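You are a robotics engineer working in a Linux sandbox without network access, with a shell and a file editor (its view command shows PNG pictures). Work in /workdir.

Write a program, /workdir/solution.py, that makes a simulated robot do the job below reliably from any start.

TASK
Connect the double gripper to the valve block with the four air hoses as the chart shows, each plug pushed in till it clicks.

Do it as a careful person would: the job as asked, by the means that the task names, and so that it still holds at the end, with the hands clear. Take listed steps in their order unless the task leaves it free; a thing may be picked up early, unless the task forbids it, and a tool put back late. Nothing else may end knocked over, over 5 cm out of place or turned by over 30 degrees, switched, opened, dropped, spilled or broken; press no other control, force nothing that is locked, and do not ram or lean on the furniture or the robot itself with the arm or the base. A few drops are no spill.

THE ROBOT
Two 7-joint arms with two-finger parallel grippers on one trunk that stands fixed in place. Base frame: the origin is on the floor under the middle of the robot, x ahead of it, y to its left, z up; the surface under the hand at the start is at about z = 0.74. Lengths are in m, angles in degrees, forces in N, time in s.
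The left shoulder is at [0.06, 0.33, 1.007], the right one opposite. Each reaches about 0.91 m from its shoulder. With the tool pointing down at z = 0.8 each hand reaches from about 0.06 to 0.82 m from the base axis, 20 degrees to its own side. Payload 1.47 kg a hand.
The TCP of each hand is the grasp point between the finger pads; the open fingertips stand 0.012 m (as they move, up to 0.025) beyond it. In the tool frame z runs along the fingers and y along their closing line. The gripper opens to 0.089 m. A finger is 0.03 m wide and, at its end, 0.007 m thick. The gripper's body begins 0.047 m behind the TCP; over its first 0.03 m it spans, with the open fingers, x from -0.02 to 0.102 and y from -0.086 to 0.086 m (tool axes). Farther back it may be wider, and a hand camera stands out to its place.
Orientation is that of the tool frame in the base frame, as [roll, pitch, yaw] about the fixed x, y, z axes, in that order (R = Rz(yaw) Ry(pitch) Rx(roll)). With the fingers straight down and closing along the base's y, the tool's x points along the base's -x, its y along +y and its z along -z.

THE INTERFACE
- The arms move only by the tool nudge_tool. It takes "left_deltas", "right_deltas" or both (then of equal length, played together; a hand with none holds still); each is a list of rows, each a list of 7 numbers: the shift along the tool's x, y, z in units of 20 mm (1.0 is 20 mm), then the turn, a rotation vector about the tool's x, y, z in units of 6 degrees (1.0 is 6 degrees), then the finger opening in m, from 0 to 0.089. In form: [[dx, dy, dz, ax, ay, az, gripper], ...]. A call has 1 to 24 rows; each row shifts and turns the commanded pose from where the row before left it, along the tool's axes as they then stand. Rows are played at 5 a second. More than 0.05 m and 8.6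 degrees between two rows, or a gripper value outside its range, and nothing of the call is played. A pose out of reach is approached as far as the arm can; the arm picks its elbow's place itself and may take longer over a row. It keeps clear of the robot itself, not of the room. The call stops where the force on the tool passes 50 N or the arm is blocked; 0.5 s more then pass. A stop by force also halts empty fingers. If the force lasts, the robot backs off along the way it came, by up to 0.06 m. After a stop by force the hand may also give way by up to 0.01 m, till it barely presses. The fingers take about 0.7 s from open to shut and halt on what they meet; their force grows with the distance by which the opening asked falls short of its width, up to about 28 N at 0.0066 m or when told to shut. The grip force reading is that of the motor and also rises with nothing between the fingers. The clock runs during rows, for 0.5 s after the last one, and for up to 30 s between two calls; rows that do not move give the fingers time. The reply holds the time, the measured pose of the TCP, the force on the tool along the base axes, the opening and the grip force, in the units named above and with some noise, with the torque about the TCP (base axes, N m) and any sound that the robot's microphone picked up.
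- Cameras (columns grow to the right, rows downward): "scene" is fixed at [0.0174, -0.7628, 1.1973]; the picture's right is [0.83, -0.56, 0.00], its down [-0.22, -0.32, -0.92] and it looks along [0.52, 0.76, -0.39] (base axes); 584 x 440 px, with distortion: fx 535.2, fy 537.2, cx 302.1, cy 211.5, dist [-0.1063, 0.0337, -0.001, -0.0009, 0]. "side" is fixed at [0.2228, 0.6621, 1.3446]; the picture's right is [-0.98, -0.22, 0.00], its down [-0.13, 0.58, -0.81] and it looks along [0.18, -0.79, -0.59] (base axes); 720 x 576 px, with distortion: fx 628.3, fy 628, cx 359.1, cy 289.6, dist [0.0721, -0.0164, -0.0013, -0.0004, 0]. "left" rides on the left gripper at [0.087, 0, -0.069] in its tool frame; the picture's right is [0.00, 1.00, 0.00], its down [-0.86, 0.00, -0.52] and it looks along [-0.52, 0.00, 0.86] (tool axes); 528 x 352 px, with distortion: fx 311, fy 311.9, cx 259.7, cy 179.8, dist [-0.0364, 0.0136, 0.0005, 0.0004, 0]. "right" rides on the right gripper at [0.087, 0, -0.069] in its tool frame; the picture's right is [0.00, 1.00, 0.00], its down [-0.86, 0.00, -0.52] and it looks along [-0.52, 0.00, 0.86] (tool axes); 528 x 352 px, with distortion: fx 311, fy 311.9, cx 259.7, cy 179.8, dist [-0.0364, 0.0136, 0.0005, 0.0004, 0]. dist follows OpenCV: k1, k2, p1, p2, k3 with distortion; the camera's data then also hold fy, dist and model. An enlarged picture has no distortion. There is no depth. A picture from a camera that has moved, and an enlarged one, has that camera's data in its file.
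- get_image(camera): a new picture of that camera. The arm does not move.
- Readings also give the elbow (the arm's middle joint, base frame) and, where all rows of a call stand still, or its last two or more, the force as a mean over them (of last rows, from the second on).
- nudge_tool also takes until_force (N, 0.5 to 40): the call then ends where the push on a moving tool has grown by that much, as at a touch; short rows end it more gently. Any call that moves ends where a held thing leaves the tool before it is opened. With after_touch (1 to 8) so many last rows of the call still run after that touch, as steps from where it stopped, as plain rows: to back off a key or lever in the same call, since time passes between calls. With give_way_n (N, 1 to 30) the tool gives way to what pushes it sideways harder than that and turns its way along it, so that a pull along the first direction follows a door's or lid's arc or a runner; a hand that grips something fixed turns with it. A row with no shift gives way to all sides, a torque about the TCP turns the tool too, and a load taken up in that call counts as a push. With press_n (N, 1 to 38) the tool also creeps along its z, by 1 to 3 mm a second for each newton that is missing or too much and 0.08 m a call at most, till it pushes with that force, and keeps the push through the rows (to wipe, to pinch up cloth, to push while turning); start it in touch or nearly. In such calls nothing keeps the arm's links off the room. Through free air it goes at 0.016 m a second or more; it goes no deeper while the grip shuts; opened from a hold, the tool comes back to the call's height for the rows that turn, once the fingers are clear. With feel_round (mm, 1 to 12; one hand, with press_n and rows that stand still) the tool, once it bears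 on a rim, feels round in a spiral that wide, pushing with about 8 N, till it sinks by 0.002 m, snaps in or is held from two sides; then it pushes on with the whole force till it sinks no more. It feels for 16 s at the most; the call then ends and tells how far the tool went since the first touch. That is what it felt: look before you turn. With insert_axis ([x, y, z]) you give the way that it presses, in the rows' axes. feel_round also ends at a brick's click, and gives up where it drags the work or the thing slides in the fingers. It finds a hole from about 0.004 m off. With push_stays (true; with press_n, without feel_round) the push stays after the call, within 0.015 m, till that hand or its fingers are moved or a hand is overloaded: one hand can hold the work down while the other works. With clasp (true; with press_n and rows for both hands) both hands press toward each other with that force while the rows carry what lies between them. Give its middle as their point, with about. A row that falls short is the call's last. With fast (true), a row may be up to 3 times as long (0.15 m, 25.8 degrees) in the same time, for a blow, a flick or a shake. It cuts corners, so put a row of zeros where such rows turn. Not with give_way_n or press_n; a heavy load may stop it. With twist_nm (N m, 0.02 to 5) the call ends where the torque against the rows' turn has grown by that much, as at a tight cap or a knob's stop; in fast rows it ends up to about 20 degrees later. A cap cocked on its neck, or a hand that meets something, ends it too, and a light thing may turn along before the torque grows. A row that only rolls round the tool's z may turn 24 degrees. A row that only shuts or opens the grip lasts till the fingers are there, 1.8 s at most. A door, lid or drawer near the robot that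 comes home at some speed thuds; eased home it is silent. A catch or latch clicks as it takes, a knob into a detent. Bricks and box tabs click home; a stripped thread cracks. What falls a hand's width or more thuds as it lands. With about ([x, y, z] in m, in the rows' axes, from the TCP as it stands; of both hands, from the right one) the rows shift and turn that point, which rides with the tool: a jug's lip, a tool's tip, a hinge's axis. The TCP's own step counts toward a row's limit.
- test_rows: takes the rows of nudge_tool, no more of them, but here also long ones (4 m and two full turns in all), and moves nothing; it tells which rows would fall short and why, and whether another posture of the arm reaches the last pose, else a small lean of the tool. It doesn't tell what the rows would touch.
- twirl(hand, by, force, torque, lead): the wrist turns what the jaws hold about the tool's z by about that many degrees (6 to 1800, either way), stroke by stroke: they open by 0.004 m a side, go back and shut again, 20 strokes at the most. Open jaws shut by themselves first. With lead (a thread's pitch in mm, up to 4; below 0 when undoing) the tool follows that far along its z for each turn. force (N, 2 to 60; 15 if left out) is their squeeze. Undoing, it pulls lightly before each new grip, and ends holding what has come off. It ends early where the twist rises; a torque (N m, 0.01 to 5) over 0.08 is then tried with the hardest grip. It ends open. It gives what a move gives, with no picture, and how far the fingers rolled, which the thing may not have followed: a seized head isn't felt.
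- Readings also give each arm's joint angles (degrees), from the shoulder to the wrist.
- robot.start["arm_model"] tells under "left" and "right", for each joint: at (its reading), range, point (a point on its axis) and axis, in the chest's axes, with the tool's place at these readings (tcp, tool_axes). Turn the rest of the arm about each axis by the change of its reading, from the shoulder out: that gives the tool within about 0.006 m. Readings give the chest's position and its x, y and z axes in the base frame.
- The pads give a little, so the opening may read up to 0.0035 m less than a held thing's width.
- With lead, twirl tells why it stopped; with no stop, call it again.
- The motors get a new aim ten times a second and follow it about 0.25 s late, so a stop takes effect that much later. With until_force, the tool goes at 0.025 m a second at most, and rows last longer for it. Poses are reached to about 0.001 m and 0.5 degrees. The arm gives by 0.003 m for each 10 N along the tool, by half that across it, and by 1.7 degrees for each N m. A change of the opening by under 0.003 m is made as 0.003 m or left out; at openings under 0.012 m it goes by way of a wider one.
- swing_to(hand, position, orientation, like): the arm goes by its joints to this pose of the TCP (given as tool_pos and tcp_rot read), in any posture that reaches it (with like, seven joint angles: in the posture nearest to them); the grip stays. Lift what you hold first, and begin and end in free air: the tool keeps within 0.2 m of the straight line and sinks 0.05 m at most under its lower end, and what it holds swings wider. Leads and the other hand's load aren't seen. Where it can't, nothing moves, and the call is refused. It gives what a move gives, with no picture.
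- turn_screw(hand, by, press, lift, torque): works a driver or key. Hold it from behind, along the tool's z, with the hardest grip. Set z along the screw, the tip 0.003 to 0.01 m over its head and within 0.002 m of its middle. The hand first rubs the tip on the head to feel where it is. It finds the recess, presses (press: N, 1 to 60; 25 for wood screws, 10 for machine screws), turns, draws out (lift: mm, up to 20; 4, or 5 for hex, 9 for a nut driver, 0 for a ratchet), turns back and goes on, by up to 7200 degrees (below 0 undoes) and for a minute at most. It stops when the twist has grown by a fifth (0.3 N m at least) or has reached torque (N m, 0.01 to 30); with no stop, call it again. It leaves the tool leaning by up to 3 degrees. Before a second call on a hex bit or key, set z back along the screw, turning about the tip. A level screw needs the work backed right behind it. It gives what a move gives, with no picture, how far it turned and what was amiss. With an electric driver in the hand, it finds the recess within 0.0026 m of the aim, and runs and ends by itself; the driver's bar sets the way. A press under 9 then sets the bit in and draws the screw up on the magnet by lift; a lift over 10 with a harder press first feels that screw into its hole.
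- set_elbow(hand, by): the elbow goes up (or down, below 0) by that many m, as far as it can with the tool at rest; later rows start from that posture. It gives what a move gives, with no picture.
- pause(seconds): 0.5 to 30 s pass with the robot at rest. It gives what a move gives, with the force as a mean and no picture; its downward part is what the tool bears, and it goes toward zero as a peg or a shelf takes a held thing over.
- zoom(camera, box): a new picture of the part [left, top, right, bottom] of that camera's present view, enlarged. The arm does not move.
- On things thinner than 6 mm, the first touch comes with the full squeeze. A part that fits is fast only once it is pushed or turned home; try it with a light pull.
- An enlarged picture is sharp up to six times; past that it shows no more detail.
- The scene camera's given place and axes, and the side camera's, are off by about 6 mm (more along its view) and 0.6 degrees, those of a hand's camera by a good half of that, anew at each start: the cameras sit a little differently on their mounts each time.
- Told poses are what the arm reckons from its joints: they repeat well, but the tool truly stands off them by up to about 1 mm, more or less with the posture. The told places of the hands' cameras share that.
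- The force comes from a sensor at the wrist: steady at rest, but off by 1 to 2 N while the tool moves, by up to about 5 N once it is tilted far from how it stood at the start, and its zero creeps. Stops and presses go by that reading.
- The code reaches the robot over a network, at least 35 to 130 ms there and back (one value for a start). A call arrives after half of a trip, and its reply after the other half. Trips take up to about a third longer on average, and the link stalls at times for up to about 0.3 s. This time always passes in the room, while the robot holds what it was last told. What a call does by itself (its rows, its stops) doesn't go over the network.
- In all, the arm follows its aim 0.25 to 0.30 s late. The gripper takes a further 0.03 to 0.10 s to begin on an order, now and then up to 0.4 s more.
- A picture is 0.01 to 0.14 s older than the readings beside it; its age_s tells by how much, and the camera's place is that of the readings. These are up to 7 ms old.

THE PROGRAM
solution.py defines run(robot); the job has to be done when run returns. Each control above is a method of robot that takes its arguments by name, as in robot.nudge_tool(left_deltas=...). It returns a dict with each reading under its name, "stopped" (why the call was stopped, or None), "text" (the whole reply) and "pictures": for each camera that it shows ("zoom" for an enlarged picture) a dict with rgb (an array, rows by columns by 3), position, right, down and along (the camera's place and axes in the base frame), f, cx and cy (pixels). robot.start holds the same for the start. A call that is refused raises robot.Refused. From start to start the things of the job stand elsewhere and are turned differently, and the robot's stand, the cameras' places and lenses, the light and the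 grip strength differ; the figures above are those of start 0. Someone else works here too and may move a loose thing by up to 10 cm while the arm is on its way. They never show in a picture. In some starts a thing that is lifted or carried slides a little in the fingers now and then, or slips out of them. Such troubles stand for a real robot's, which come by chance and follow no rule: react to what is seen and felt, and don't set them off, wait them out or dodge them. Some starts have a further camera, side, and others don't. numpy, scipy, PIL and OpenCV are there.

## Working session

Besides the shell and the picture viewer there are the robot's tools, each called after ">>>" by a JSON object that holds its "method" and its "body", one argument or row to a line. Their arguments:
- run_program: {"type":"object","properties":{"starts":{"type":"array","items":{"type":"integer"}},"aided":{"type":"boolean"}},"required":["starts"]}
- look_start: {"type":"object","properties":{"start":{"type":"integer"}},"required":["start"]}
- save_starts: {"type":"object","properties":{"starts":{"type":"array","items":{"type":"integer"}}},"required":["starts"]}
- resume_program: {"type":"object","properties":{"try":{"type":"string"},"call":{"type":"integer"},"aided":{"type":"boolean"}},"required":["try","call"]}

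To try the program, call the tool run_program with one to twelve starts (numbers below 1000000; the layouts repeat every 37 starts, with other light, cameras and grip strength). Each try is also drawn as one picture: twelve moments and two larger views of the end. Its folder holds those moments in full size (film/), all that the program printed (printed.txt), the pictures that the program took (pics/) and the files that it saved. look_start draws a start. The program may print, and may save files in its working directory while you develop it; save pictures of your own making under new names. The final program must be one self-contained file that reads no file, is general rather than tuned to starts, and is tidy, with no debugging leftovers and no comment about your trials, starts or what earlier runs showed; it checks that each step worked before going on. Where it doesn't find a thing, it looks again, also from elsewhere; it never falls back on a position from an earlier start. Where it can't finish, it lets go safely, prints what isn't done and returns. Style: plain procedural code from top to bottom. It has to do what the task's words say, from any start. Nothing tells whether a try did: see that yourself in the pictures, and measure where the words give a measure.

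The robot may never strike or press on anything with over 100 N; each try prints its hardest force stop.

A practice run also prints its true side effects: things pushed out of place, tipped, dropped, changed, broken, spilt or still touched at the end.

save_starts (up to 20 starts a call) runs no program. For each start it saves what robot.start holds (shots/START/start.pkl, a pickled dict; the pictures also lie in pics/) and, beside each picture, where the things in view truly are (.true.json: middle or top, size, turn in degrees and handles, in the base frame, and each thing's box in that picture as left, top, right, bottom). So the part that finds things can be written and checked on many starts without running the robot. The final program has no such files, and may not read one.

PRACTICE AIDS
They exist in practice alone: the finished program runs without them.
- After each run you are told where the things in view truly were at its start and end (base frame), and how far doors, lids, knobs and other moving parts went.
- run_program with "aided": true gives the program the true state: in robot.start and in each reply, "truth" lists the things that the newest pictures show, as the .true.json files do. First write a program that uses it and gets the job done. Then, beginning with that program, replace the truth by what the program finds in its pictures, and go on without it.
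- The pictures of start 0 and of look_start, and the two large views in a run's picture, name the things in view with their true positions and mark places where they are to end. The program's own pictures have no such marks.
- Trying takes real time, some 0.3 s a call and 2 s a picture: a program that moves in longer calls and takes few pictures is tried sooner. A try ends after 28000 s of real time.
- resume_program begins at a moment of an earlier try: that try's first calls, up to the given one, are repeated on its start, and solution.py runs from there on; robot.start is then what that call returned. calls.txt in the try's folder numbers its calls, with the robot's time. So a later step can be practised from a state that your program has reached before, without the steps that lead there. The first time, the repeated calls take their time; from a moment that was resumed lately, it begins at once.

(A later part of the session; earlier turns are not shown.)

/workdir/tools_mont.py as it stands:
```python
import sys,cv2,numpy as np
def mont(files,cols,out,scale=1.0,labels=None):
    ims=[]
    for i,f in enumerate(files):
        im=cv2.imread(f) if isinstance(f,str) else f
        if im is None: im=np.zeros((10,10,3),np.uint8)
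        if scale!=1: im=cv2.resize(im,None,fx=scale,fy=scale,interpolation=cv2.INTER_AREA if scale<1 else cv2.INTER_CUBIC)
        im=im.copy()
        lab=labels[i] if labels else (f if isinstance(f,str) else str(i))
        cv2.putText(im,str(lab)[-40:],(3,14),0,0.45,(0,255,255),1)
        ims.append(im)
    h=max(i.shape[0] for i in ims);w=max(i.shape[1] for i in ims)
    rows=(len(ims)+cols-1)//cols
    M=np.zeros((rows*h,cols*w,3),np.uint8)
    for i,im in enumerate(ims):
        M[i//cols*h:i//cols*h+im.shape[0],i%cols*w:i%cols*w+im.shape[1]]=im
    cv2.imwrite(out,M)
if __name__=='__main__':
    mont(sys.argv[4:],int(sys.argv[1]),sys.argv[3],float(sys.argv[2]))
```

```bash
cd /workdir; cat dev/p7_plan.py dev/p8_job.py dev/dbg.py dev/off.py dev/lay.py
```

```text
# ---------------------------------------------------------------- choosing a grasp

def other(hand):
    return HANDS[1 - HANDS.index(hand)]


def bench_middle(world):
    return (world["blocks"]["left"][:3] + world["blocks"]["right"][:3]) / 2


def seat(world, colour, side):
    """The pose of a plug that is home in its port."""
    block = world["blocks"][side]
    return np.r_[port_places(block)[world["plan"][colour][side]] - PLUG_FRONT * heading(block[3]), block[3], 0.0]


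def box_points(boxes, spacing):
    """Points on the faces of boxes."""
    points = []
    for low, high in boxes:
        lattice = np.array(list(itertools.product(*(np.linspace(a, b, int((b - a) / spacing) + 2) for a, b in zip(low, high)))))
        points.append(lattice[((lattice == low) | (lattice == high)).any(1)])
    return np.vstack(points)


def hand_points(jaw):
    half = np.vstack([box_points(FINGER_BOXES, 0.008) + [0, jaw / 2, 0], box_points(HAND_BOXES, 0.016)])
    return np.vstack([half, half * [1, -1, 1]])


def plug_distance(poses, points):
    """How far points lie outside the nearest of these plugs."""
    nearest = np.full(len(points), np.inf)
    for pose in poses:
        along = (points - pose[:3]) @ heading(pose[3])
        aside = np.linalg.norm(points - pose[:3] - np.outer(along, heading(pose[3])), axis=1)
        body = np.maximum(aside - PLUG_RADIUS, np.maximum(along - PLUG_FRONT, PLUG_BACK - along))
        nearest = np.minimum(nearest, np.minimum(body, np.maximum(aside - 0.004, np.abs(along) - PLUG_TIP)))
    return nearest


def clearance(world, points):
    """The least distance of points from the blocks and from the plugs that are home."""
    seated = [seat(world, *end) for end in world["done"]]
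    return min(block_distance(world["blocks"], points).min(), plug_distance(seated, points).min())


def in_reach(hand, place):
    return np.linalg.norm(place[:2] - SHOULDER * [1, SIDE[hand]]) < ARM_REACH


def wrist_yaw(hand, yaw):
    """The same heading within the half turn and more that this wrist has to its own side, or None."""
    outward = (SIDE[hand] * yaw + 20.0) % 360.0 - 20.0
    return SIDE[hand] * outward if outward < 280.0 else None


def grasp_pose(plug, grasp):
    """The pose that straddles a plug as deeply as the table, or a hose beside the plug, allows."""
    yaw = wrist_yaw(grasp["hand"], plug[3]) or 0.0
    axes = downward(yaw, grasp["tilt"], grasp["lean"])
    corner = 0.015 * abs(axes[2, 0]) + (grasp["jaw"] / 2 + 0.007) * abs(axes[2, 1])
    beyond = min(0.0056, (plug[2] - TABLE_Z - grasp["floor"] - corner) / -axes[2, 2])
    place = plug[:3] - grasp["behind"] * heading(yaw) + (beyond - FINGER_REACH) * axes[:, 2]
    return np.r_[place, yaw, grasp["tilt"], grasp["lean"]]


def clutter(view, pose, behind, jaw):
    """How much of the strips that the fingers come down on and sweep is taken by hoses or plugs."""
    cam, taken = view
    strips = [grid(np.linspace(-0.016, 0.016, 9) - behind, side * np.linspace(0.0115, jaw / 2 + 0.009, 7)) for side in (1, -1)]
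    flat = np.reshape(strips, (-1, 2))
    pixels = project(cam, placed(pose[None], np.c_[flat, np.full(len(flat), -0.004)])[0])
    return sample(taken, pixels).reshape(2, 7, 9).max(1).mean(1).max()


def best_grasp(world, plug, neighbours):
    """The cheapest way to take a plug that keeps the hand off the blocks, or None."""
    options = []
    for hand, behind, (tilt, lean), jaw in itertools.product(
            HANDS, (0.011, 0.003, -0.006), [(0, 0), (12, 0), (-12, 0)] + [(0, a * s) for a in (8, 15, 22) for s in (1, -1)],
            (JAW_CLEAR, 0.021)):
        if wrist_yaw(hand, plug["pose"][3]) is None or not in_reach(hand, plug["pose"]) or (lean and jaw == JAW_CLEAR):
            continue
        crowded = clutter(plug["view"], plug["pose"], behind, jaw)
        grasp = {"hand": hand, "behind": behind, "tilt": tilt, "lean": lean, "jaw": jaw,
                 "floor": 0.0005 if tilt or lean else 0.0062 if crowded > 0.25 else 0.002}
        grasp["cost"] = (4 * (hand != plug["side"]) + 2 * (behind != 0.011) + abs(tilt) / 12 + (lean / 12) ** 2
                         + 0.3 * (jaw != JAW_CLEAR) + crowded * (1.5 + abs(lean) / 6))
        options.append(grasp)
    best = None
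    for grasp in sorted(options, key=lambda grasp: grasp["cost"]):
        if best and best["cost"] <= grasp["cost"]:
            break
        pose = grasp_pose(plug["pose"], grasp)
        points = pose[:3] + hand_points(grasp["jaw"]) @ axes_of(pose).T
        if all(clearance(world, points + rise * UP) > 0.003 for rise in (0.0, 0.015, 0.03)):
            grasp["cost"] += 5 * (plug_distance(neighbours, points).min() < 0.001)
            best = grasp if not best or grasp["cost"] < best["cost"] else best
    return best


# ---------------------------------------------------------------- the steps of the job

def parked(hand):
    return np.r_[0.33, SIDE[hand] * 0.42, 1.08, 0.0, 0.0, 0.0]


def arrived(world, hand, pose, distance=0.004):
    miss = tool_pose(world, hand) - pose
    return np.linalg.norm(miss[:3]) < distance and np.abs(miss[3:]).max() < 3.0


def find_blocks(robot, world):
    """Look over the table until two rows of ports are seen."""
    for x, y, tilt in ((0.40, -0.03, 8), (0.48, -0.12, 12), (0.34, 0.06, 15), (0.52, 0.06, 0)):
        rows = []
        for hand in HANDS:
            swing_home(robot, world, hand, np.r_[x, y + SIDE[hand] * 0.17, 1.05, 0, tilt, 0])
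        for hand in HANDS:
            rows += find_port_rows(look(robot, world, hand))
        rows = [block for score, block in sorted(rows, key=lambda row: -row[0]) if score > 0.045]
        apart = [block for block in rows if np.linalg.norm(block[:2] - rows[0][:2]) > 0.17]
        if apart:
            world["blocks"] = dict(zip(HANDS, sorted([rows[0], apart[0]], key=lambda block: -block[1])))
            return True
    return False


def measure_block(robot, world, hand):
    """Measure this hand's block and camera against each other. Gives the port labels, or None if the rings disagree."""
    block, mount, views = world["blocks"][hand], np.zeros(6), []
    for distance, yaw, tilt in ((0.3, 0, 15), (0.21, 0, 38), (0.22, 45, 8), (0.19, 0, 0)):
        move(robot, world, {hand: [aimed(block[:3], distance, block[3] + SIDE[hand] * yaw, tilt)],
                            other(hand): [parked(other(hand))]})
        views.append(look(robot, world, hand))
        if len(views) == 1:
            block = find_port_rows(views[0], block)[0][1]
        mount, block, agreeing = fit_block(views, mount, block)
        if len(views) == 2:
            label_view = look(robot, world, hand, block[:3] + 0.01 * UP, 0.06)
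    labels = port_labels(mounted(label_view, mount), block)
    # Seen with the tool upright, as when plugging in, what is left of the camera's error cancels out.
    _, block, upright = fit_block(views[-1:], mount, block, mount_known=True)
    move(robot, world, {hand: [aimed(block[:3], 0.33, block[3], 0)]})
    log('block', hand, block, mount * 1000, agreeing, upright)
    if agreeing < 12 or upright < 3:
        return None
    world["blocks"][hand], world["mount"][hand] = block, mount
    return labels


def read_chart(robot, world, labels):
    for hand, aside, distance in (("right", -0.03, 0.42), ("right", -0.13, 0.45), ("left", 0.08, 0.45), ("left", 0.0, 0.5)):
        target = bench_middle(world) + [0.25, aside, 0.15]
        move(robot, world, {hand: [aimed(target, distance, 0, 25)], other(hand): [parked(other(hand))]})
        rows = chart_rows(look(robot, world, hand))
        world["plan"] = rows and match_chart(rows, labels)
        if world["plan"]:
            return True
    return False


def table_view(cam):
    """A picture with a mask of all that looks like a hose or a plug."""
    return cam, np.max(list(cam["masks"].values()), 0)


def survey(robot, world, attempt):
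    """Look at the whole table. Strikes out ports that are empty after all, and gives the plugs that lie loose."""
    middle = bench_middle(world)
    back, aside, tilt = ((0.19, 0.19, -10), (0.12, 0.3, -5), (0.27, 0.27, -10), (0.25, 0.13, 5))[attempt % 4]
    world["jaw"] = {hand: JAW_WIDE for hand in HANDS}
    move(robot, world, {hand: [np.r_[middle[0] - back, middle[1] + SIDE[hand] * aside, 1.1, 0, tilt, 0]] for hand in HANDS})
    found = []
    for hand in HANDS:
        cam = look(robot, world, hand)
        cam["masks"] = colour_masks(cam)
        world["views"][hand] = table_view(cam)
        dump('over_' + hand, cam, world)
        found += [(*item, world["views"][hand]) for item in find_plugs(cam, world["blocks"], middle - [0.135, 0, 0], (0.21, 0.5))]
    for colour, side in list(world["done"]):
        cam = world["views"][side][0]
        body = placed(seat(world, colour, side)[None], box_points([[[-0.009, -0.003, 0], [0.003, 0.003, 0.003]]], 0.003))[0]
        shown = sample(cam["masks"][colour], project(cam, body)).mean()
        if shown < 0.8: log('seat', colour, side, shown)
        if attempt % 4 == 0 and shown < 0.3:
            world["done"].remove((colour, side))
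    plugs = []
    for colour in COLOURS:
        sides, ends = [side for side in HANDS if (colour, side) not in world["done"]], []
        seated = [seat(world, colour, side) for side in HANDS if side not in sides]
        seen = [item for item in found if item[1] == colour]
        for likeness, _, pose, view in sorted(seen, key=lambda item: 0.1 * misses_at(world, item[2]) - item[0]):
            known = seated + [end["pose"] for end in ends]
            if all(np.linalg.norm(project(view[0], pose[:3]) - project(view[0], place[:3])) > 10 for place in known):
                ends.append({"colour": colour, "pose": pose, "view": view})
        ends = sorted(ends[:len(sides)], key=lambda end: -end["pose"][1])
        if len(ends) == 1 and len(sides) == 2:
            sides = ["left" if heading(ends[0]["pose"][3])[1] > 0 else "right"]
        for end, side in zip(ends, sides):
            far = seated + [another["pose"] for another in ends if another is not end]
            plugs.append(dict(end, side=side, far=far[0] if far else None))
    return plugs


def misses_at(world, pose):
    return sum(np.linalg.norm(pose[:2] - place[:2]) < 0.015 for place in world["misses"])


def holding(world, hand):
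    return 0.0125 < world["reading"][hand + "_opening"] < 0.0172


def let_go(robot, world, hand, jaw=JAW_CLEAR):
    """Open the fingers a little and draw them out upward."""
    set_jaw(robot, world, hand, jaw)
    pose = tool_pose(world, hand)
    clear = np.r_[pose[:3] - 0.025 * axes_of(pose)[:, 2], pose[3:]]
    move(robot, world, {hand: [clear, np.r_[clear[:2], max(HOVER_Z, clear[2]), clear[3:]]]}, step=0.03)


def pick_up(robot, world, plug, neighbours):
    """Look at a plug from above and from close by, take it and lift it. Gives the grasp, or None."""
    hand, pose = plug["grasp"]["hand"], plug["pose"]
    world["jaw"][hand] = JAW_CLEAR
    hover = np.r_[pose[:2] - 0.02 * heading(pose[3])[:2], HOVER_Z, wrist_yaw(hand, pose[3]), 0, 0]
    move(robot, world, {hand: [hover], other(hand): [parked(other(hand))]})
    if not arrived(world, hand, hover, 0.01):
        log('hover not reached', hover, tool_pose(world, hand), world["reading"]["stopped"])
        swing_home(robot, world, hand, parked(hand))
        return None
    cam = look(robot, world, hand, pose[:3], 0.06)
    cam["masks"] = colour_masks(cam)
    dump('hover', cam, world, guess=pose)
    seen = [item for item in find_plugs(cam, world["blocks"], pose, (0.035, 0.035)) if item[1] == plug["colour"]]
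    if seen:
        pose = max(seen, key=lambda item: item[0])[2]
    pose, match = fit_plug(cam, pose, np.array([0.005, 0.005, 0, 15, 0]))
    grasp = best_grasp(world, dict(plug, pose=pose, view=table_view(cam)), neighbours)
    log('hover', len(seen), pose, round(match, 2), grasp)
    if match < 0.45 or not grasp or grasp["hand"] != hand:
        return None

    world["jaw"][hand] = grasp["jaw"]
    goal = grasp_pose(pose, grasp)
    near = np.r_[goal[:3] - 0.033 * axes_of(goal)[:, 2], goal[3:]]
    if move(robot, world, {hand: [np.r_[near[:2], HOVER_Z, near[3:]], near]}, step=0.03, rest=2):
        cam = look(robot, world, hand, pose[:3], 0.04)
        dump('near', cam, world, guess=pose)
        pose, match = fit_plug(cam, pose + [0, 0, 0.003, 0, 0], np.array([0.008, 0.008, 0.006, 10, 10]))
        log('near', pose, round(match, 2))
        if pose[2] < TABLE_Z + PLUG_RADIUS + 0.003:
            pose, match = fit_plug(cam, np.r_[pose[:2], TABLE_Z + PLUG_RADIUS, pose[3], 0], np.array([0.004, 0.004, 0, 4, 0]))
        goal = grasp_pose(pose, grasp)
        if match > 0.45 and arrived(world, hand, near) and abs(goal[3] - near[3]) < 20:
            move(robot, world, {hand: [np.r_[goal[:3] - 0.018 * axes_of(goal)[:, 2], goal[3:]]]}, step=0.01)
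            move(robot, world, {hand: [goal]}, step=0.004, until_force=10)
            log('down', tool_pose(world, hand) - goal, world["reading"][hand + "_wrist_force"], world["reading"]["stopped"])
            set_jaw(robot, world, hand, 0.0)
            log('grip', world["reading"][hand + "_opening"], world["reading"][hand + "_grip_force"])
            if holding(world, hand) and move(robot, world, {hand: [goal + [0, 0, 0.03, 0, 0, 0]]}, step=0.01) and holding(world, hand):
                return grasp
    let_go(robot, world, hand, grasp["jaw"])
    return None


def carry(robot, world, hand, plug, goal):
    """Rise away from the blocks, giving the hose slack, and go over to a pose. True if the plug is still held."""
    pose = tool_pose(world, hand)
    high = np.r_[pose[:2] - 0.03 * heading(pose[3])[:2], CARRY_Z, pose[3], 0, 0]
    high[0] = min(high[0], bench_middle(world)[0] - 0.06)
    moved = move(robot, world, {hand: [high, np.r_[goal[:2], CARRY_Z, goal[3:]]]}, step=0.025)
    log('carry', moved, world["reading"]["stopped"], world["reading"][hand + "_opening"], world["reading"][hand + "_wrist_force"])
    return moved and holding(world, hand)


def held_plug(robot, world, hand):
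    """Where the plug is in the room, or None if it is not seen between the fingers."""
    pose = tool_pose(world, hand)
    cam = look(robot, world, hand, pose[:3] + axes_of(pose) @ [-0.014, 0, 0.018], 0.03)
    guess = np.r_[pose[:3] + axes_of(pose) @ [-0.011, 0, 0.0195], pose[3], pose[4]]
    plug, match = fit_plug(cam, guess, np.array([0.012, 0.003, 0.01, 1, 28]), 9000)
    dump('held', cam, world, fit=plug)
    log('held', (plug - guess) * [1000, 1000, 1000, 1, 1], round(match, 2))
    return plug if match > 0.5 else None


def plug_in(robot, world, hand, plug):
    """Line the held plug up with its port and push until it clicks."""
    home = seat(world, plug["colour"], hand)
    inward = heading(home[3])
    ready = np.r_[home[:3] - 0.047 * inward + 0.0195 * UP, home[3], 0, 0]
    if not carry(robot, world, hand, plug, ready):
        return False
    for _ in range(3):
        if not move(robot, world, {hand: [ready]}, step=0.015, rest=2) or not holding(world, hand):
            return False
        held, pose = held_plug(robot, world, hand), tool_pose(world, hand)
        if held is None or abs(held[4] - pose[4]) > 15:
            return False
        tilt = pose[4] - held[4] if abs(held[4] - pose[4]) > 3 else 0.0
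        axes = downward(home[3], tilt)
        tip = (placed(held[None], np.array([[PLUG_TIP, 0, 0]]))[0, 0] - pose[:3]) @ axes_of(pose)
        goal = np.r_[home[:3] + PLUG_TIP * inward - axes @ tip, home[3], tilt, 0]
        gap = block_distance(world["blocks"], goal[:3] + hand_points(2 * PLUG_RADIUS) @ axes.T).min()
        log('gap', gap, tip, tilt)
        if gap < -0.003:
            return False
        for before in (0.022, 0.017):
            move(robot, world, {hand: [np.r_[goal[:3] - before * inward, goal[3:]]]}, step=0.004, rest=2)
        log('lined', (tool_pose(world, hand) - goal) * [1000, 1000, 1000, 1, 1, 1])
        world["heard"].clear()
        note(world, robot.nudge_tool(**{hand + "_deltas": [[0.0] * 7] * 8}, press_n=28, feel_round=5,
                                     insert_axis=[*map(float, inward @ axes)]))
        log('pushed', (tool_pose(world, hand) - goal) * [1000, 1000, 1000, 1, 1, 1], world["heard"], world["reading"][hand + "_wrist_force"],
            [line for line in world["reading"]["text"].splitlines() if "first touch" in line], world["reading"]["stopped"])
        if any("snap" in sound or "click" in sound for sound in world["heard"]):
            let_go(robot, world, hand)
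            return True
        pose = tool_pose(world, hand)
        move(robot, world, {hand: [np.r_[pose[:3] - 0.022 * inward, pose[3:]]]}, step=0.004)
    return False


def free_spot(world, plug, hand):
    """A bare place on the table, near the hand and within the hose's reach, with the stem turned to the plug's side."""
    middle, here = bench_middle(world), tool_pose(world, hand)
    best = (np.inf, None)
    for back, aside in itertools.product(np.arange(0.11, 0.271, 0.02), np.arange(-0.34, 0.341, 0.02)):
        place = np.r_[middle[0] - back, middle[1] + aside, TABLE_Z + PLUG_RADIUS]
        away = place - (plug["far"][:3] if plug["far"] is not None else middle)
        yaw = SIDE[hand] * np.clip(SIDE[hand] * wrap(np.degrees(np.arctan2(away[1], away[0])) - SIDE[plug["side"]] * 90) + SIDE[hand] * SIDE[plug["side"]] * 90, -10, 150)
        cam, taken = world["views"]["left" if aside > 0 else "right"]
        crowded = sample(taken, project(cam, place + np.dstack([grid(*[np.linspace(-0.03, 0.03, 21)] * 2), np.zeros((21, 21))])), 1).mean()
        cost = np.linalg.norm(place[:2] - here[:2]) + 3 * crowded + 10 * max(0, np.linalg.norm(away) - HOSE_LENGTH)
        if in_reach(hand, place) and in_reach(plug["side"], place) and cost < best[0]:
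            best = (cost, np.r_[place[:2] - 0.011 * heading(yaw)[:2], TABLE_Z + FINGER_REACH + 0.002, yaw, 0, 0])
    return best[1]


def lay_down(robot, world, hand, plug):
    spot = free_spot(world, plug, hand)
    log('lay', spot)
    if world["reading"][hand + "_opening"] > 0.002 and carry(robot, world, hand, plug, spot):
        move(robot, world, {hand: [spot + [0, 0, 0.02, 0, 0, 0]]}, step=0.02)
        move(robot, world, {hand: [spot]}, step=0.004, until_force=3)
    let_go(robot, world, hand)


def pull_clear(robot, world, hand, plug):
    """Draw the hose's far end away from the blocks by pulling this end toward the robot."""
    far = plug["far"]
    x = max(0.24, bench_middle(world)[0] - 0.36)
    y = far[1] + SIDE[plug["side"]] * np.sqrt((HOSE_LENGTH + 0.15) ** 2 - (far[0] - x) ** 2)
    yaw = wrist_yaw(hand, np.degrees(np.arctan2(y - far[1], x - far[0])))
    log('pull', x, y, yaw)
    carry(robot, world, hand, plug, np.r_[x, y, CARRY_Z, yaw, 0, 0])
    plug["far"] = far + 0.11 * np.r_[heading(yaw), 0, 0]


def next_plug(world, plugs):
    """The plug to take next. Those by the blocks come first, since connected hoses will hang over that place."""
    middle = bench_middle(world)
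    for plug in plugs:
        plug["neighbours"] = [another["pose"] for another in plugs if another is not plug]
        plug["grasp"] = best_grasp(world, plug, plug["neighbours"])
        plug["stuck"] = not plug["grasp"] or misses_at(world, plug["pose"]) >= 2
    for plug in plugs:
        plug["pull"] = any(end["stuck"] for end in plugs if end["colour"] == plug["colour"] and end is not plug)
        outside = max(0.0, abs(plug["pose"][1] - middle[1]) - 0.2)
        plug["urge"] = (-10.0 * (middle[0] - plug["pose"][0]) - 25.0 * outside + 10.0 * plug["pull"]
                        - 3.0 * misses_at(world, plug["pose"]))
        if plug["grasp"]:
            plug["urge"] += 5.0 * bool(plug["grasp"]["lean"]) - plug["grasp"]["cost"]
    log('plugs', [(p["colour"], p["side"][0], int((middle[0] - p["pose"][0]) * 1000), int((p["pose"][1] - middle[1]) * 1000), int(wrap(p["pose"][3])),
                   p["grasp"] and round(float(p["grasp"]["cost"]), 1)) for p in plugs])
    return max((plug for plug in plugs if plug["grasp"]), key=lambda plug: plug["urge"], default=None)


def connect_hoses(robot, world):
    fruitless = 0
    for _ in range(40):
        plugs = survey(robot, world, fruitless)
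        if len(world["done"]) == 8 or fruitless > 7:
            return
        plug = next_plug(world, plugs)
        fruitless = 0 if plug else fruitless + 1
        if not plug:
            continue
        log('== take', world["reading"]["time"], plug["colour"], plug["side"], plug["pull"])
        hand, grasp = plug["grasp"]["hand"], pick_up(robot, world, plug, plug["neighbours"])
        if not grasp:
            world["misses"].append(plug["pose"])
            continue
        if plug["pull"]:
            pull_clear(robot, world, hand, plug)
        if not plug["pull"] and hand == plug["side"] and grasp["behind"] > 0.01 and plug_in(robot, world, hand, plug):
            world["done"].add((plug["colour"], hand))
        else:
            lay_down(robot, world, hand, plug)


def run(robot):
    world = new_world(robot.start)
    if not find_blocks(robot, world):
        print("Not done: the ports were not found.")
        return
    labels = {hand: measure_block(robot, world, hand) for hand in HANDS}
    if not all(labels.values()) or not read_chart(robot, world, labels):
        print("Not done: the chart could not be read.")
        return
    connect_hoses(robot, world)
    print("done", len(world["done"]), world["reading"]["time"])


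import pickle
np.set_printoptions(precision=4,suppress=True,linewidth=250)
COUNT=[0]
def dump(name,cam,world,**more):
    r=world['reading'];COUNT[0]+=1
    c={k:v for k,v in cam.items() if k!='masks'};c['rgb']=cam['rgb'].astype(np.uint8)
    pickle.dump(dict(cam=c,reading={k:v for k,v in r.items() if k not in('pictures','arm_model')},
        mount=dict(world['mount']),blocks=world.get('blocks'),done=set(world['done']),plan=world['plan'],**more),open('%03d_%s.pkl'%(COUNT[0],name),'wb'))
def log(*a):
    with open('log.txt','a') as f: print(*a,file=f)
import sys,glob,pickle,time
sys.path[:0]=['/workdir','/workdir/dev']
from tools_mont import mont
from vw import load
for f in sorted(glob.glob('/workdir/dev/p[0-9]_*.py')): exec(compile(open(f).read(),f,'exec'))
log=lambda *a:None
dump=lambda *a,**k:None
np.set_printoptions(precision=4,suppress=True,linewidth=190)
bgr=lambda a:np.ascontiguousarray(np.clip(a,0,255)[...,::-1].astype(np.uint8))
RUNS=sorted(glob.glob('/workdir/runs/009_*')+glob.glob('/workdir/runs/010_*'))
def true_yaw(t,T):
    ts=[u for u in T if u['name']==t['name']];y=t['yaw']+90
    return y if np.sin(np.radians(y))*(t['centre'][1]-np.mean([u['centre'][1] for u in ts]))>0 else y+180
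def overlay(cam,pose,k=1,g=0.6):
    im=cv2.resize(bgr(255*(cam['rgb']/255)**g),None,fx=k,fy=k,interpolation=cv2.INTER_CUBIC)
    E=plug_edges();P=project(cam,placed(pose[None],E.reshape(-1,3))[0]).reshape(-1,2,2)
    for s in (P+.5)*k-.5: cv2.polylines(im,[np.round(s*16).astype(np.int32)],False,(0,255,255),1,cv2.LINE_AA,4)
    return im
import json,glob,numpy as np
BX=[.54,.59,.54,.54,.49,.64,.49,.64,.54,.59,.59,.64,.59,.64,.54,.49,.54,.59,.59,.64,.49,.64,.49,.49,.49,.54,.54,.49,.59,.59,.49,.54,.54,.49,.59,.49,.64]
BY=[.06,.01,.11,.01,.11,.11,.16,.11,.01,.01,.01,-.04,.11,.01,.01,.11,.06,.11,.16,.11,.01,.16,.06,.06,.16,.01,.01,.16,.01,-.04,.11,.06,.06,.11,.11,.06,.01]
def things(s):
    T={}
    for f in sorted(glob.glob(f'/workdir/shots/{s%37}/pics/*.true.json')):
        for t in json.load(open(f))['things']: T[(t['name'],tuple(t['centre']))]=t
    return list(T.values())
def plugs(s):
    return {c:sorted([np.array(t['centre']) for t in things(s) if t['name']==c+' hose plug'],key=lambda p:-p[1]) for c in ('blue','red','green','black')}
if __name__=='__main__':
  for s in range(37):
    P=plugs(s);o=[]
    for c,ps in P.items():
        for i,p in enumerate(ps):
            d=BX[s]-p[0];out=max(p[1]-(BY[s]+0.083),(BY[s]-0.22-0.083)-p[1])
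            if d<0.085: o.append('%s%s d=%d out=%d'%(c,'LR'[i],d*1000,out*1000))
            for c2,qs in P.items():
                if c2==c:continue
                a,b=qs;u=(b-a)/np.linalg.norm(b-a);t=np.clip((p-a)@u,-0.023,0.525);e=np.linalg.norm(p-a-t*u)
                if e<0.026:o.append('[%s%s~%s %d%s]'%(c,'LR'[i],c2,e*1000,' plug' if t<0.04 or t>0.46 else ''))
    print(s,o, 'z',sorted({p[2] for ps in P.values() for p in ps}))
```

View /workdir/runs/011_start11/film.png

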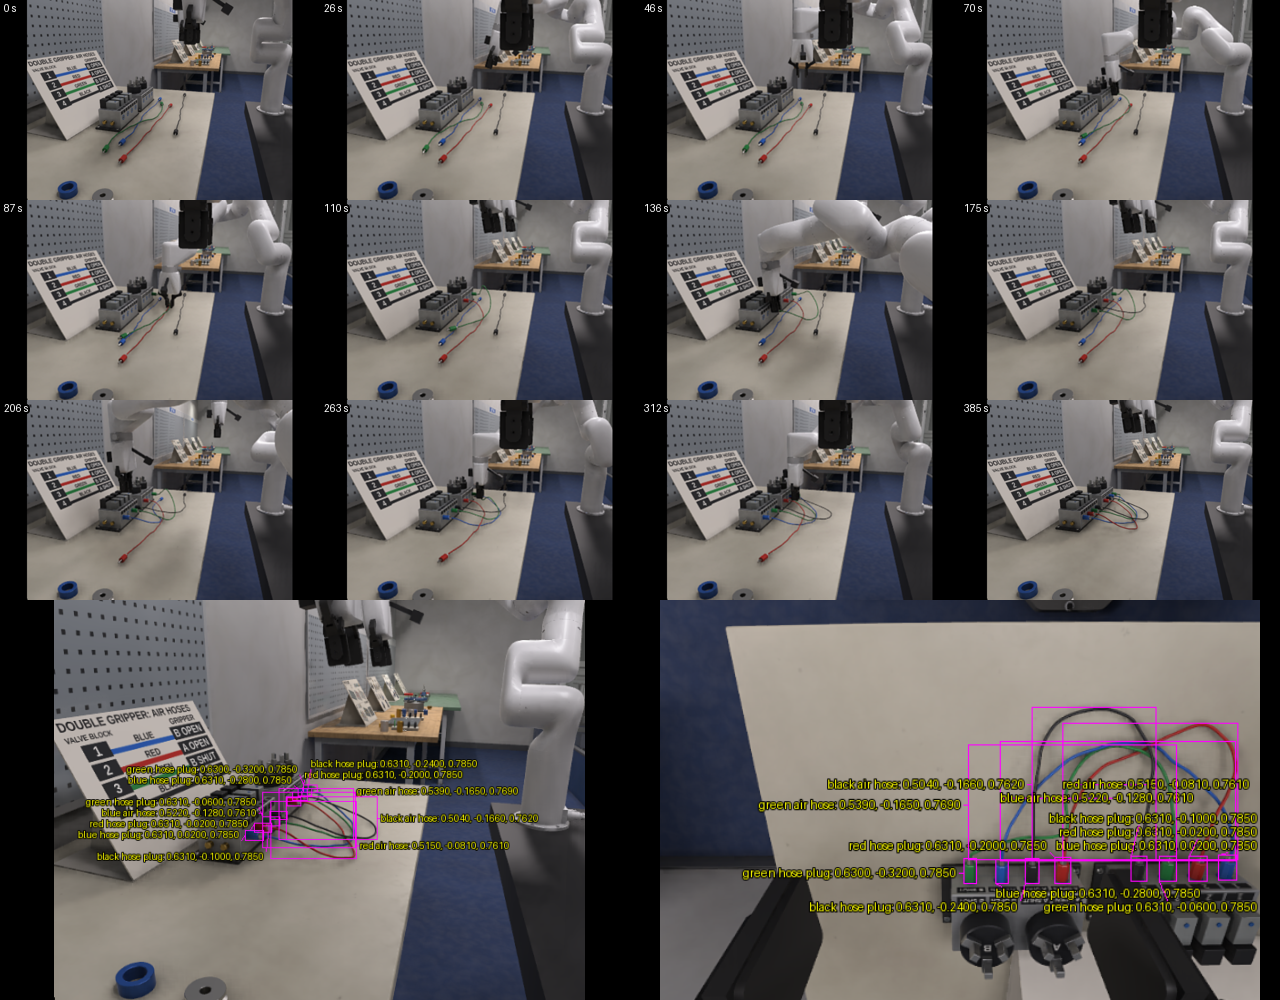

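```bash
cd /workdir; cat runs/011_start11/log.txt | cut -c1-260 | head -90; cat dev/e8.py; cut -c1-220 runs/012_start0/log.txt | tail -40
```

```text
block left [ 0.6405 -0.0386  0.7862  0.1752] [-3.2546  2.382   3.037   6.0555  3.367  -1.6882] 15 4
block right [ 0.64   -0.26    0.7848  0.2408] [-0.0735  1.2725  1.7101 -0.2925 -4.0053 -4.6954] 14 4
plugs [('blue', 'l', 46, 289, 89, 0.3), ('blue', 'r', 31, -211, -88, 3.2), ('red', 'l', 91, 381, 90, 0.0), ('red', 'r', 111, -122, -97, 0.0), ('green', 'l', 17, 342, 97, 0.3), ('green', 'r', 62, -137, -71, 1.0), ('black', 'l', 198, 168, 99, 0.0), ('black', 'r'
== take 40.8 green right False
hover 1 [  0.578   -0.2869   0.7476 -69.4472   0.    ] 0.58 {'hand': 'right', 'behind': 0.011, 'tilt': 0, 'lean': 8, 'jaw': 0.021, 'floor': 0.0005, 'cost': np.float64(0.7444444298744202)}
near [  0.5783  -0.2873   0.7471 -69.0396   0.4657] 0.6
down [ 0.0003 -0.0011  0.0007  0.2031  0.101   0.1   ] [-0.1, -0.2, 0.3] None
grip 0.016 28.2
carry True None 0.016 [-0.2, -0.2, -0.1]
held [ 0.9915 -0.3117 -3.0889  0.1672  1.1603] 0.58
gap 0.005979756125620309 [-0.0345 -0.0002  0.0221] 0.0
lined [-16.6398  -0.2156  -0.2383  -0.041    0.1     -0.1   ]
pushed [ 4.5602  0.6844 -0.2383 -0.2652 -6.2005 -0.6959] ['snap'] [-3.0, -0.2, 1.0] ['the right tool went since the first touch: [0.0127, 0.0005, 0.0007]'] stopped in row 8 (right hand): it sank and bears again, or is held from two sides; the commanded pose is
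plugs [('blue', 'l', 46, 289, 89, 2.3), ('blue', 'r', 31, -211, -90, 3.3), ('red', 'l', 91, 381, 90, 0.0), ('red', 'r', 111, -120, -86, 0.5), ('green', 'l', 31, 247, 68, 0.8), ('black', 'l', 198, 167, 96, 0.0), ('black', 'r', 143, -331, -82, 0.0)]
== take 74.2 red right False
hover 1 [  0.5294  -0.272    0.7476 -92.7481   0.    ] 0.58 {'hand': 'right', 'behind': 0.011, 'tilt': 0, 'lean': 0, 'jaw': 0.026, 'floor': 0.002, 'cost': np.float64(0.0)}
near [  0.5295  -0.2722   0.7474 -92.1497   0.0271] 0.6
down [ 0.0003  0.0005 -0.0011  0.0052  0.4     0.    ] [-0.1, -0.1, 0.1] None
grip 0.0152 27.5
carry True None 0.0152 [-0.2, -2.6, -1.7]
held [ 3.271  -0.3955 -1.4682  0.4607  1.3325] 0.59
gap 0.005266222814826554 [-0.0368 -0.0002  0.0205] 0.0
lined [-16.2623   0.1029  -0.0662  -0.2408  -0.5      0.    ]
pushed [ 4.1377  0.6029 -0.0662 -0.3938 -4.5002 -0.5982] ['snap'] [-4.5, -1.4, 1.7] ['the right tool went since the first touch: [0.011, 0.0002, 0.0007]'] stopped in row 8 (right hand): it sank and bears again, or is held from two sides; the commanded pose is 
plugs [('blue', 'l', 46, 289, 90, 0.3), ('blue', 'r', 31, -211, -88, 3.4), ('red', 'l', 91, 380, 90, 0.0), ('green', 'l', 38, 194, 53, 3.0), ('black', 'l', 198, 167, 97, 0.0), ('black', 'r', 143, -332, -82, 0.0)]
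== take 109.2 green left False
hover 1 [ 0.6008  0.042   0.7476 52.55    0.    ] 0.45 {'hand': 'left', 'behind': 0.011, 'tilt': 0, 'lean': -15, 'jaw': 0.021, 'floor': 0.0005, 'cost': np.float64(3.195833206176758)}
near [ 0.5996  0.0402  0.7527 52.51    1.0593] 0.53
down [ 0.      0.0003  0.0006 -0.3632  0.207   0.1001] [0.0, 0.5, 0.8] None
grip 0.016 27.6
carry True None 0.016 [-0.2, 0.3, 0.0]
held [ 2.1978  0.7988 -2.541   0.1801  2.4096] 0.58
gap 0.00717612532536215 [-0.0357  0.0009  0.0211] 0.0
lined [-16.6567   0.4416   0.3594   0.0241  -0.4      0.1   ]
pushed [ 5.3433 -0.4584 -1.0406  0.187  -6.5043  2.0865] ['snap'] [-10.3, 5.8, 3.6] ['the left tool went since the first touch: [0.013, -0.0007, 0.0002]'] stopped in row 8 (left hand): it sank and bears again, or is held from two sides; the commanded pose is n
plugs [('blue', 'l', 46, 288, 90, 0.2), ('blue', 'r', 31, -212, -87, 3.3), ('red', 'l', 91, 379, 90, 0.0), ('black', 'l', 198, 167, 96, 0.0), ('black', 'r', 143, -331, -86, 0.0)]
== take 142.0 black left False
hover 1 [ 0.4411  0.0199  0.7476 96.4167  0.    ] 0.54 {'hand': 'left', 'behind': 0.011, 'tilt': 0, 'lean': 0, 'jaw': 0.026, 'floor': 0.002, 'cost': np.float64(0.0012960212770849466)}
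near [ 0.4411  0.0191  0.7486 96.9344  0.2425] 0.57
down [-0.0005  0.0004  0.0002  0.0947 -0.     -0.1   ] [0.0, 0.1, 0.2] None
grip 0.0152 27.2
carry True None 0.0152 [0.1, 0.5, -0.2]
held [ 1.0686  0.6645 -1.3172  0.2863  1.4935] 0.71
gap 0.0060641232119463 [-0.0346  0.0008  0.0202] 0.0
lined [-16.7907   0.5543   0.0319   0.1248  -0.      -0.    ]
pushed [ 2.4093 -0.2457 -0.2681  0.2746 -3.2004  0.8986] ['snap'] [-4.6, 1.7, -0.4] ['the left tool went since the first touch: [0.0108, -0.0003, 0.0012]'] stopped in row 8 (left hand): it sank and bears again, or is held from two sides; the commanded pose is 
plugs [('blue', 'l', 46, 288, 89, 0.2), ('blue', 'r', 31, -212, -88, 3.2), ('red', 'l', 90, 379, 89, 0.0), ('black', 'r', 142, -335, -85, 0.0)]
== take 175.2 blue left False
hover 1 [ 0.5929  0.1394  0.7476 89.8329  0.    ] 0.52 {'hand': 'left', 'behind': 0.011, 'tilt': 0, 'lean': 0, 'jaw': 0.026, 'floor': 0.002, 'cost': np.float64(0.0)}
near [ 0.5929  0.1384  0.7488 90.3509  0.1393] 0.57
down [ 0.0002 -0.0002  0.0003 -0.255  -0.      0.    ] [0.0, 0.4, 0.1] None
grip 0.0152 28.3
carry True None 0.0152 [-0.1, 0.3, -0.1]
held [ 1.2726  0.6871 -0.4113  0.6156  1.6863] 0.68
gap 0.005490068151243421 [-0.0348  0.0009  0.0193] 0.0
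lined [-16.8252   0.1071   0.3099   0.0248   0.1      0.    ]
pushed [ 3.1748  0.2071 -0.5901  0.3369 -4.2009  1.1968] ['snap'] [-0.9, 0.3, -0.8] ['the left tool went since the first touch: [0.0116, -0.0003, 0.0006]'] stopped in row 8 (left hand): it sank and bears again, or is held from two sides; the commanded pose is 
plugs [('blue', 'r', 37, -215, -90, 2.6), ('red', 'l', 91, 379, 89, 0.0), ('black', 'r', 142, -334, -82, 0.0)]
== take 207.8 blue right False
hover 1 [  0.6017  -0.365    0.7476 -97.3148   0.    ] 0.62 {'hand': 'right', 'behind': 0.011, 'tilt': -12, 'lean': 0, 'jaw': 0.026, 'floor': 0.0005, 'cost': np.float64(1.1666666269302368)}
near [  0.6018  -0.3648   0.7485 -97.1511   0.7427] 0.63
down [ 0.      0.0008  0.     -0.3109  0.1999  0.1958] [-0.1, 0.0, 0.0] None
grip 0.0152 28.0
carry True None 0.0152 [0.0, 0.2, 0.2]
held [ 0.5037 -0.0324  0.3352  0.1219 11.965 ] 0.72
gap -0.009167817351332347 [-0.0335  0.      0.0145] -11.965044152117061
lay [   0.5336   -0.2789    0.767  -108.0199    0.        0.    ]
carry True None 0.0152 [-0.1, 0.3, 0.1]
plugs [('blue', 'r', 100, -160, -90, 0.0), ('red', 'l', 90, 378, 81, 0.0), ('black', 'r', 142, -334, -82, 0.0)]
== take 243.7 blue right False
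hover 1 [  0.5366  -0.3067   0.7476 -93.2157   0.    ] 0.63 {'hand': 'right', 'behind': 0.011, 'tilt': 0, 'lean': 0, 'jaw': 0.026, 'floor': 0.002, 'cost': np.float64(0.0)}
near [  0.5367  -0.3067   0.7472 -92.9113  -2.2151] 0.65
down [-0.0005 -0.0001  0.0001 -0.3341 -0.      0.    ] [0.0, 0.3, 0.4] None
grip 0.0152 28.0
carry True None 0.0152 [-0.1, 0.3, 0.0]
held [ 1.435  -0.0989 -0.8572 -0.251  -1.9968] 0.65
gap 0.005955111986558709 [-0.0349 -0.0002  0.0212] 0.0
lined [-16.5374   0.0311  -0.4551  -0.2412  -0.2      0.1   ]
pushed [-2.3374  0.2311  0.5449 -0.5618 -6.      0.1989] [] [-2.2, 0.5, 0.5] ['the right tool went since the first touch: [0.0061, 0.0, 0.001]'] stopped in row 8 (right hand): it sank and bears again, or is held from two sides; the commanded pose is now the me
held [0.5703 0.0449 0.0407 0.216  0.6637] 0.7
gap 0.0040005795138153555 [-0.0341  0.0001  0.0192] 0.0
lined [-16.9844   0.1574  -0.2006  -0.1435   0.5     -0.3   ]
pushed [ 2.0156  0.6574  0.3994 -0.0215 -3.7001 -0.2994] ['snap'] [-1.9, 0.2, 0.3] ['the right tool went since the first touch: [0.011, 0.0001, 0.0008]'] stopped in row 8 (right hand): it sank and bears again, or is held from two sides; the commanded pose is n
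plugs [('red', 'l', 90, 376, 78, 0.0), ('black', 'r', 142, -335, -83, 0.0)]
== take 290.2 black right False
hover 1 [  0.4964  -0.483    0.7476 -84.0615   0.    ] 0.62 {'hand': 'right', 'behind': 0.011, 'tilt': 0, 'lean': 0, 'jaw': 0.026, 'floor': 0.002, 'cost': np.float64(0.0)}
near [  0.4967  -0.483    0.7474 -83.7287   0.0181] 0.71
down [ 0.0001  0.0005  0.0012  0.1882 -0.      0.    ] [0.1, 0.3, 0.5] None
grip 0.0152 27.6
carry True None 0.0152 [0.0, 0.7, 0.0]

def run(robot):
    world = new_world(robot.start)
    find_blocks(robot, world)
    labels = {hand: measure_block(robot, world, hand) for hand in HANDS}
    read_chart(robot, world, labels)
    J=lambda h:np.round(world['reading'][h+'_joint angles']).astype(int).tolist()
    for hand,colour in (('left','red'),('right','black')):
        plugs=survey(robot,world,0);next_plug(world,plugs);log('J over',J('left'),J('right'))
        plug=[p for p in plugs if p['colour']==colour and p['side']==hand][0]
        pick_up(robot,world,plug,plug['neighbours']);log('J pick',J(hand))
        home = seat(world, colour, hand);inward = heading(home[3])
        ready = np.r_[home[:3] - 0.047 * inward + 0.0195 * UP, home[3], 0, 0]
        carry(robot, world, hand, plug, ready);log('J carry',J(hand))
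        for rep in range(2):
          for mode,t0,pn in (('feel',0,24),('feel',3,24),('feel',0,34),('two',0,24),('two',0,30),('step',0,0),('step',0,0.4)):
            move(robot, world, {hand: [ready]}, step=0.015, rest=2)
            held, pose = held_plug(robot, world, hand), tool_pose(world, hand)
            tilt = pose[4] - held[4]+1.5+t0
            axes = downward(home[3], tilt)
            tip = (placed(held[None], np.array([[PLUG_TIP, 0, 0]]))[0, 0] - pose[:3]) @ axes_of(pose)
            goal = np.r_[home[:3] + PLUG_TIP * inward - axes @ tip, home[3], tilt, 0]
            for before in (0.022, 0.017):
                move(robot, world, {hand: [np.r_[goal[:3] - before * inward, goal[3:]]]}, step=0.004, rest=2)
            world["heard"].clear();o=[]
            def rep_():
                r=world['reading'];e=(tool_pose(world,hand)-goal)*[1000,1000,1000,1,1,1]
                o.append('x%.1f z%.1f t%.1f F%s T%.2f %s'%(e[0],e[2],e[4],r[hand+'_wrist_force'],r[hand+'_ft_torque'][1],'S' if world['heard'] else ''))
            ax=[*map(float, inward @ axes)]
            note(world, robot.nudge_tool(**{hand + "_deltas": [[0.0] * 7] * 8}, press_n=pn if mode=='feel' else 12, feel_round=5,insert_axis=ax));rep_()
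            if mode=='two':
                try: note(world, robot.nudge_tool(**{hand + "_deltas": [[0.0] * 7] * 8}, press_n=pn, insert_axis=ax));rep_()
                except robot.Refused as e: o.append(str(e)[:100])
            if mode=='step':
                cur=tool_pose(world,hand)
                for k in range(10):
                    nxt=cur+np.r_[0.0025*inward,0,pn*2.5,0]
                    note(world,robot.nudge_tool(**{hand+'_deltas':rows_between([cur,nxt,nxt,nxt],0.0)}));cur=nxt;rep_()
                    if world['heard'] or abs(world['reading'][hand+'_wrist_force'][0])>30: break
            log('##',hand,mode,t0,pn,'tilt %.1f'%tilt,' | '.join(o))
            pose = tool_pose(world, hand)
            move(robot, world, {hand: [np.r_[pose[:3] - 0.03 * inward, pose[3:]]]}, step=0.004)
        lay_down(robot,world,hand,plug)
carry True None 0.0152 [0.2, 0.0, -0.1]
plugs [('blue', 'l', 140, 185, 90, 0.0), ('blue', 'r', 126, -314, -88, 0.0), ('red', 'l', 102, 106, 51, 0.0), ('red', 'r', 222, -262, -48, 0.0), ('green', 'l', 39, 248, 89, 0.2), ('green', 'r', 31, -251, -91, 0.3), ('bla
J over [-64, 47, 126, 110, -28, 104, -113] [-68, 66, 133, 114, -37, 118, -110]
hover 1 [  0.369   -0.2438   0.7476 -89.7164   0.    ] 0.62 {'hand': 'right', 'behind': 0.011, 'tilt': 0, 'lean': 0, 'jaw': 0.026, 'floor': 0.002, 'cost': np.float64(0.0)}
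near [  0.369   -0.244    0.7469 -89.6648   0.1377] 0.7
down [ 0.0005  0.0001  0.0007 -0.4275 -0.1     0.2   ] [0.1, -0.2, 0.6] None
grip 0.0152 28.1
J pick [-84, 50, 96, 153, -64, 57, -27]
carry True None 0.0152 [0.3, -0.2, 0.4]
J carry [-52, 61, 92, 122, -64, 76, -112]
held [ 1.2375  0.411  -3.1346  0.0429  9.4069] 0.71
## right feel 0 24 tilt -7.9 x1.9 z1.3 t-4.4 F[-1.2, -0.4, 0.6] T-0.04 S
held [ 1.1316  0.4566 -3.1479  0.0521 11.0261] 0.71
## right feel 3 24 tilt -6.5 x2.2 z1.9 t-5.1 F[-1.1, -0.7, 1.1] T-0.03 S
held [ 1.5436  0.4397 -3.4532 -0.1519 12.3811] 0.7
## right feel 0 34 tilt -10.9 x0.7 z0.4 t-2.1 F[-2.0, -0.3, 1.2] T-0.37 S
held [ 0.9313  0.7806 -2.8408 -0.0133 11.8447] 0.71
## right two 0 24 tilt -10.3 x-3.4 z1.7 t-3.4 F[-0.6, 0.0, 0.6] T-0.03  | x0.1 z1.0 t-4.0 F[-25.5, -7.3, 8.7] T-0.09 
held [ 0.3735  0.3868 -2.313   0.1385 12.9722] 0.7
## right two 0 30 tilt -11.5 x-4.7 z1.0 t-1.8 F[-0.5, -0.1, 0.6] T-0.04  | x-1.0 z1.2 t-2.4 F[-29.2, -9.3, 12.2] T-0.17 S
held [ 0.4365  0.3954 -2.039  -0.0283 12.9513] 0.7
## right step 0 0 tilt -11.5 x-3.2 z2.8 t-4.8 F[-1.0, -0.2, 0.1] T-0.07  | x-3.2 z2.9 t-5.0 F[-6.7, -2.8, 2.8] T-0.07  | x-3.1 z2.9 t-5.2 F[-11.4, -4.2, 4.3] T-0.06  | x-3.1 z2.9 t-5.2 F[-16.8, -5.1, 5.8] T-0.14  | x-3.1
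held [ 0.8287  0.552  -2.8865  0.4971 11.7712] 0.7
## right step 0 0.4 tilt -10.3 x-2.5 z2.0 t-5.5 F[-1.6, -0.2, 0.8] T-0.11  | x-2.8 z1.8 t-5.1 F[-8.9, -2.2, 2.6] T0.01  | x-2.8 z1.6 t-4.4 F[-13.2, -2.4, 3.6] T0.17  | x-2.4 z1.2 t-3.5 F[-17.1, -4.5, 4.5] T0.26  | x0.6 z
held [ 0.573   0.7953 -2.8983  0.5291 11.9265] 0.72
## right feel 0 24 tilt -10.4 x-0.1 z1.0 t-2.3 F[-0.5, 0.0, 0.2] T-0.03 S
held [ 0.0396  0.3679 -3.0322  0.3133 11.7978] 0.71
## right feel 3 24 tilt -7.3 x0.7 z1.8 t-3.9 F[-1.1, -0.8, 1.0] T-0.07 S
held [ 0.4799  0.5082 -3.0836  0.3858 11.8952] 0.71
## right feel 0 34 tilt -10.4 x0.1 z0.6 t-1.3 F[-1.1, -0.2, 0.0] T-0.16 S
held [ 0.6021  0.6656 -2.7702  0.2183 12.5223] 0.71
## right two 0 24 tilt -11.0 x-3.9 z2.0 t-3.0 F[-1.0, -0.4, 0.4] T0.00  | x-0.4 z1.2 t-3.6 F[-24.2, -6.6, 9.1] T-0.09 
held [ 0.2446  0.3727 -2.7243  0.0844 13.3615] 0.7
## right two 0 30 tilt -11.9 x-4.3 z1.2 t-2.4 F[-0.1, 0.5, -0.2] T-0.01  | x-1.3 z1.4 t-2.9 F[-29.0, -9.0, 13.3] T-0.21 
held [ 0.3024  0.7388 -2.5918  0.0752 13.8622] 0.7
## right step 0 0 tilt -12.4 x-3.7 z1.8 t-3.4 F[-0.1, -0.5, 0.2] T0.02  | x-3.7 z1.8 t-3.4 F[-4.9, -1.0, 1.8] T-0.03  | x-3.7 z1.8 t-3.5 F[-11.8, -4.0, 4.7] T-0.15  | x-3.6 z1.8 t-3.5 F[-17.0, -5.1, 6.5] T-0.26  | x-2.6 
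held [ 0.1918  0.2729 -2.6437  0.2288 11.817 ] 0.72
## right step 0 0.4 tilt -10.3 x-4.6 z1.3 t-1.9 F[-0.9, -0.1, -0.2] T0.02  | x-5.0 z0.8 t-1.0 F[-6.7, -2.1, 2.1] T0.13  | x-5.2 z0.4 t-0.3 F[-11.9, -2.8, 4.2] T0.20  | x-4.5 z0.1 t0.0 F[-15.9, -4.0, 4.6] T0.27  | x-4.5 z
lay [  0.3303  -0.1189   0.767  -95.0039   0.       0.    ]
carry True None 0.0152 [0.2, -0.3, 0.3]
```

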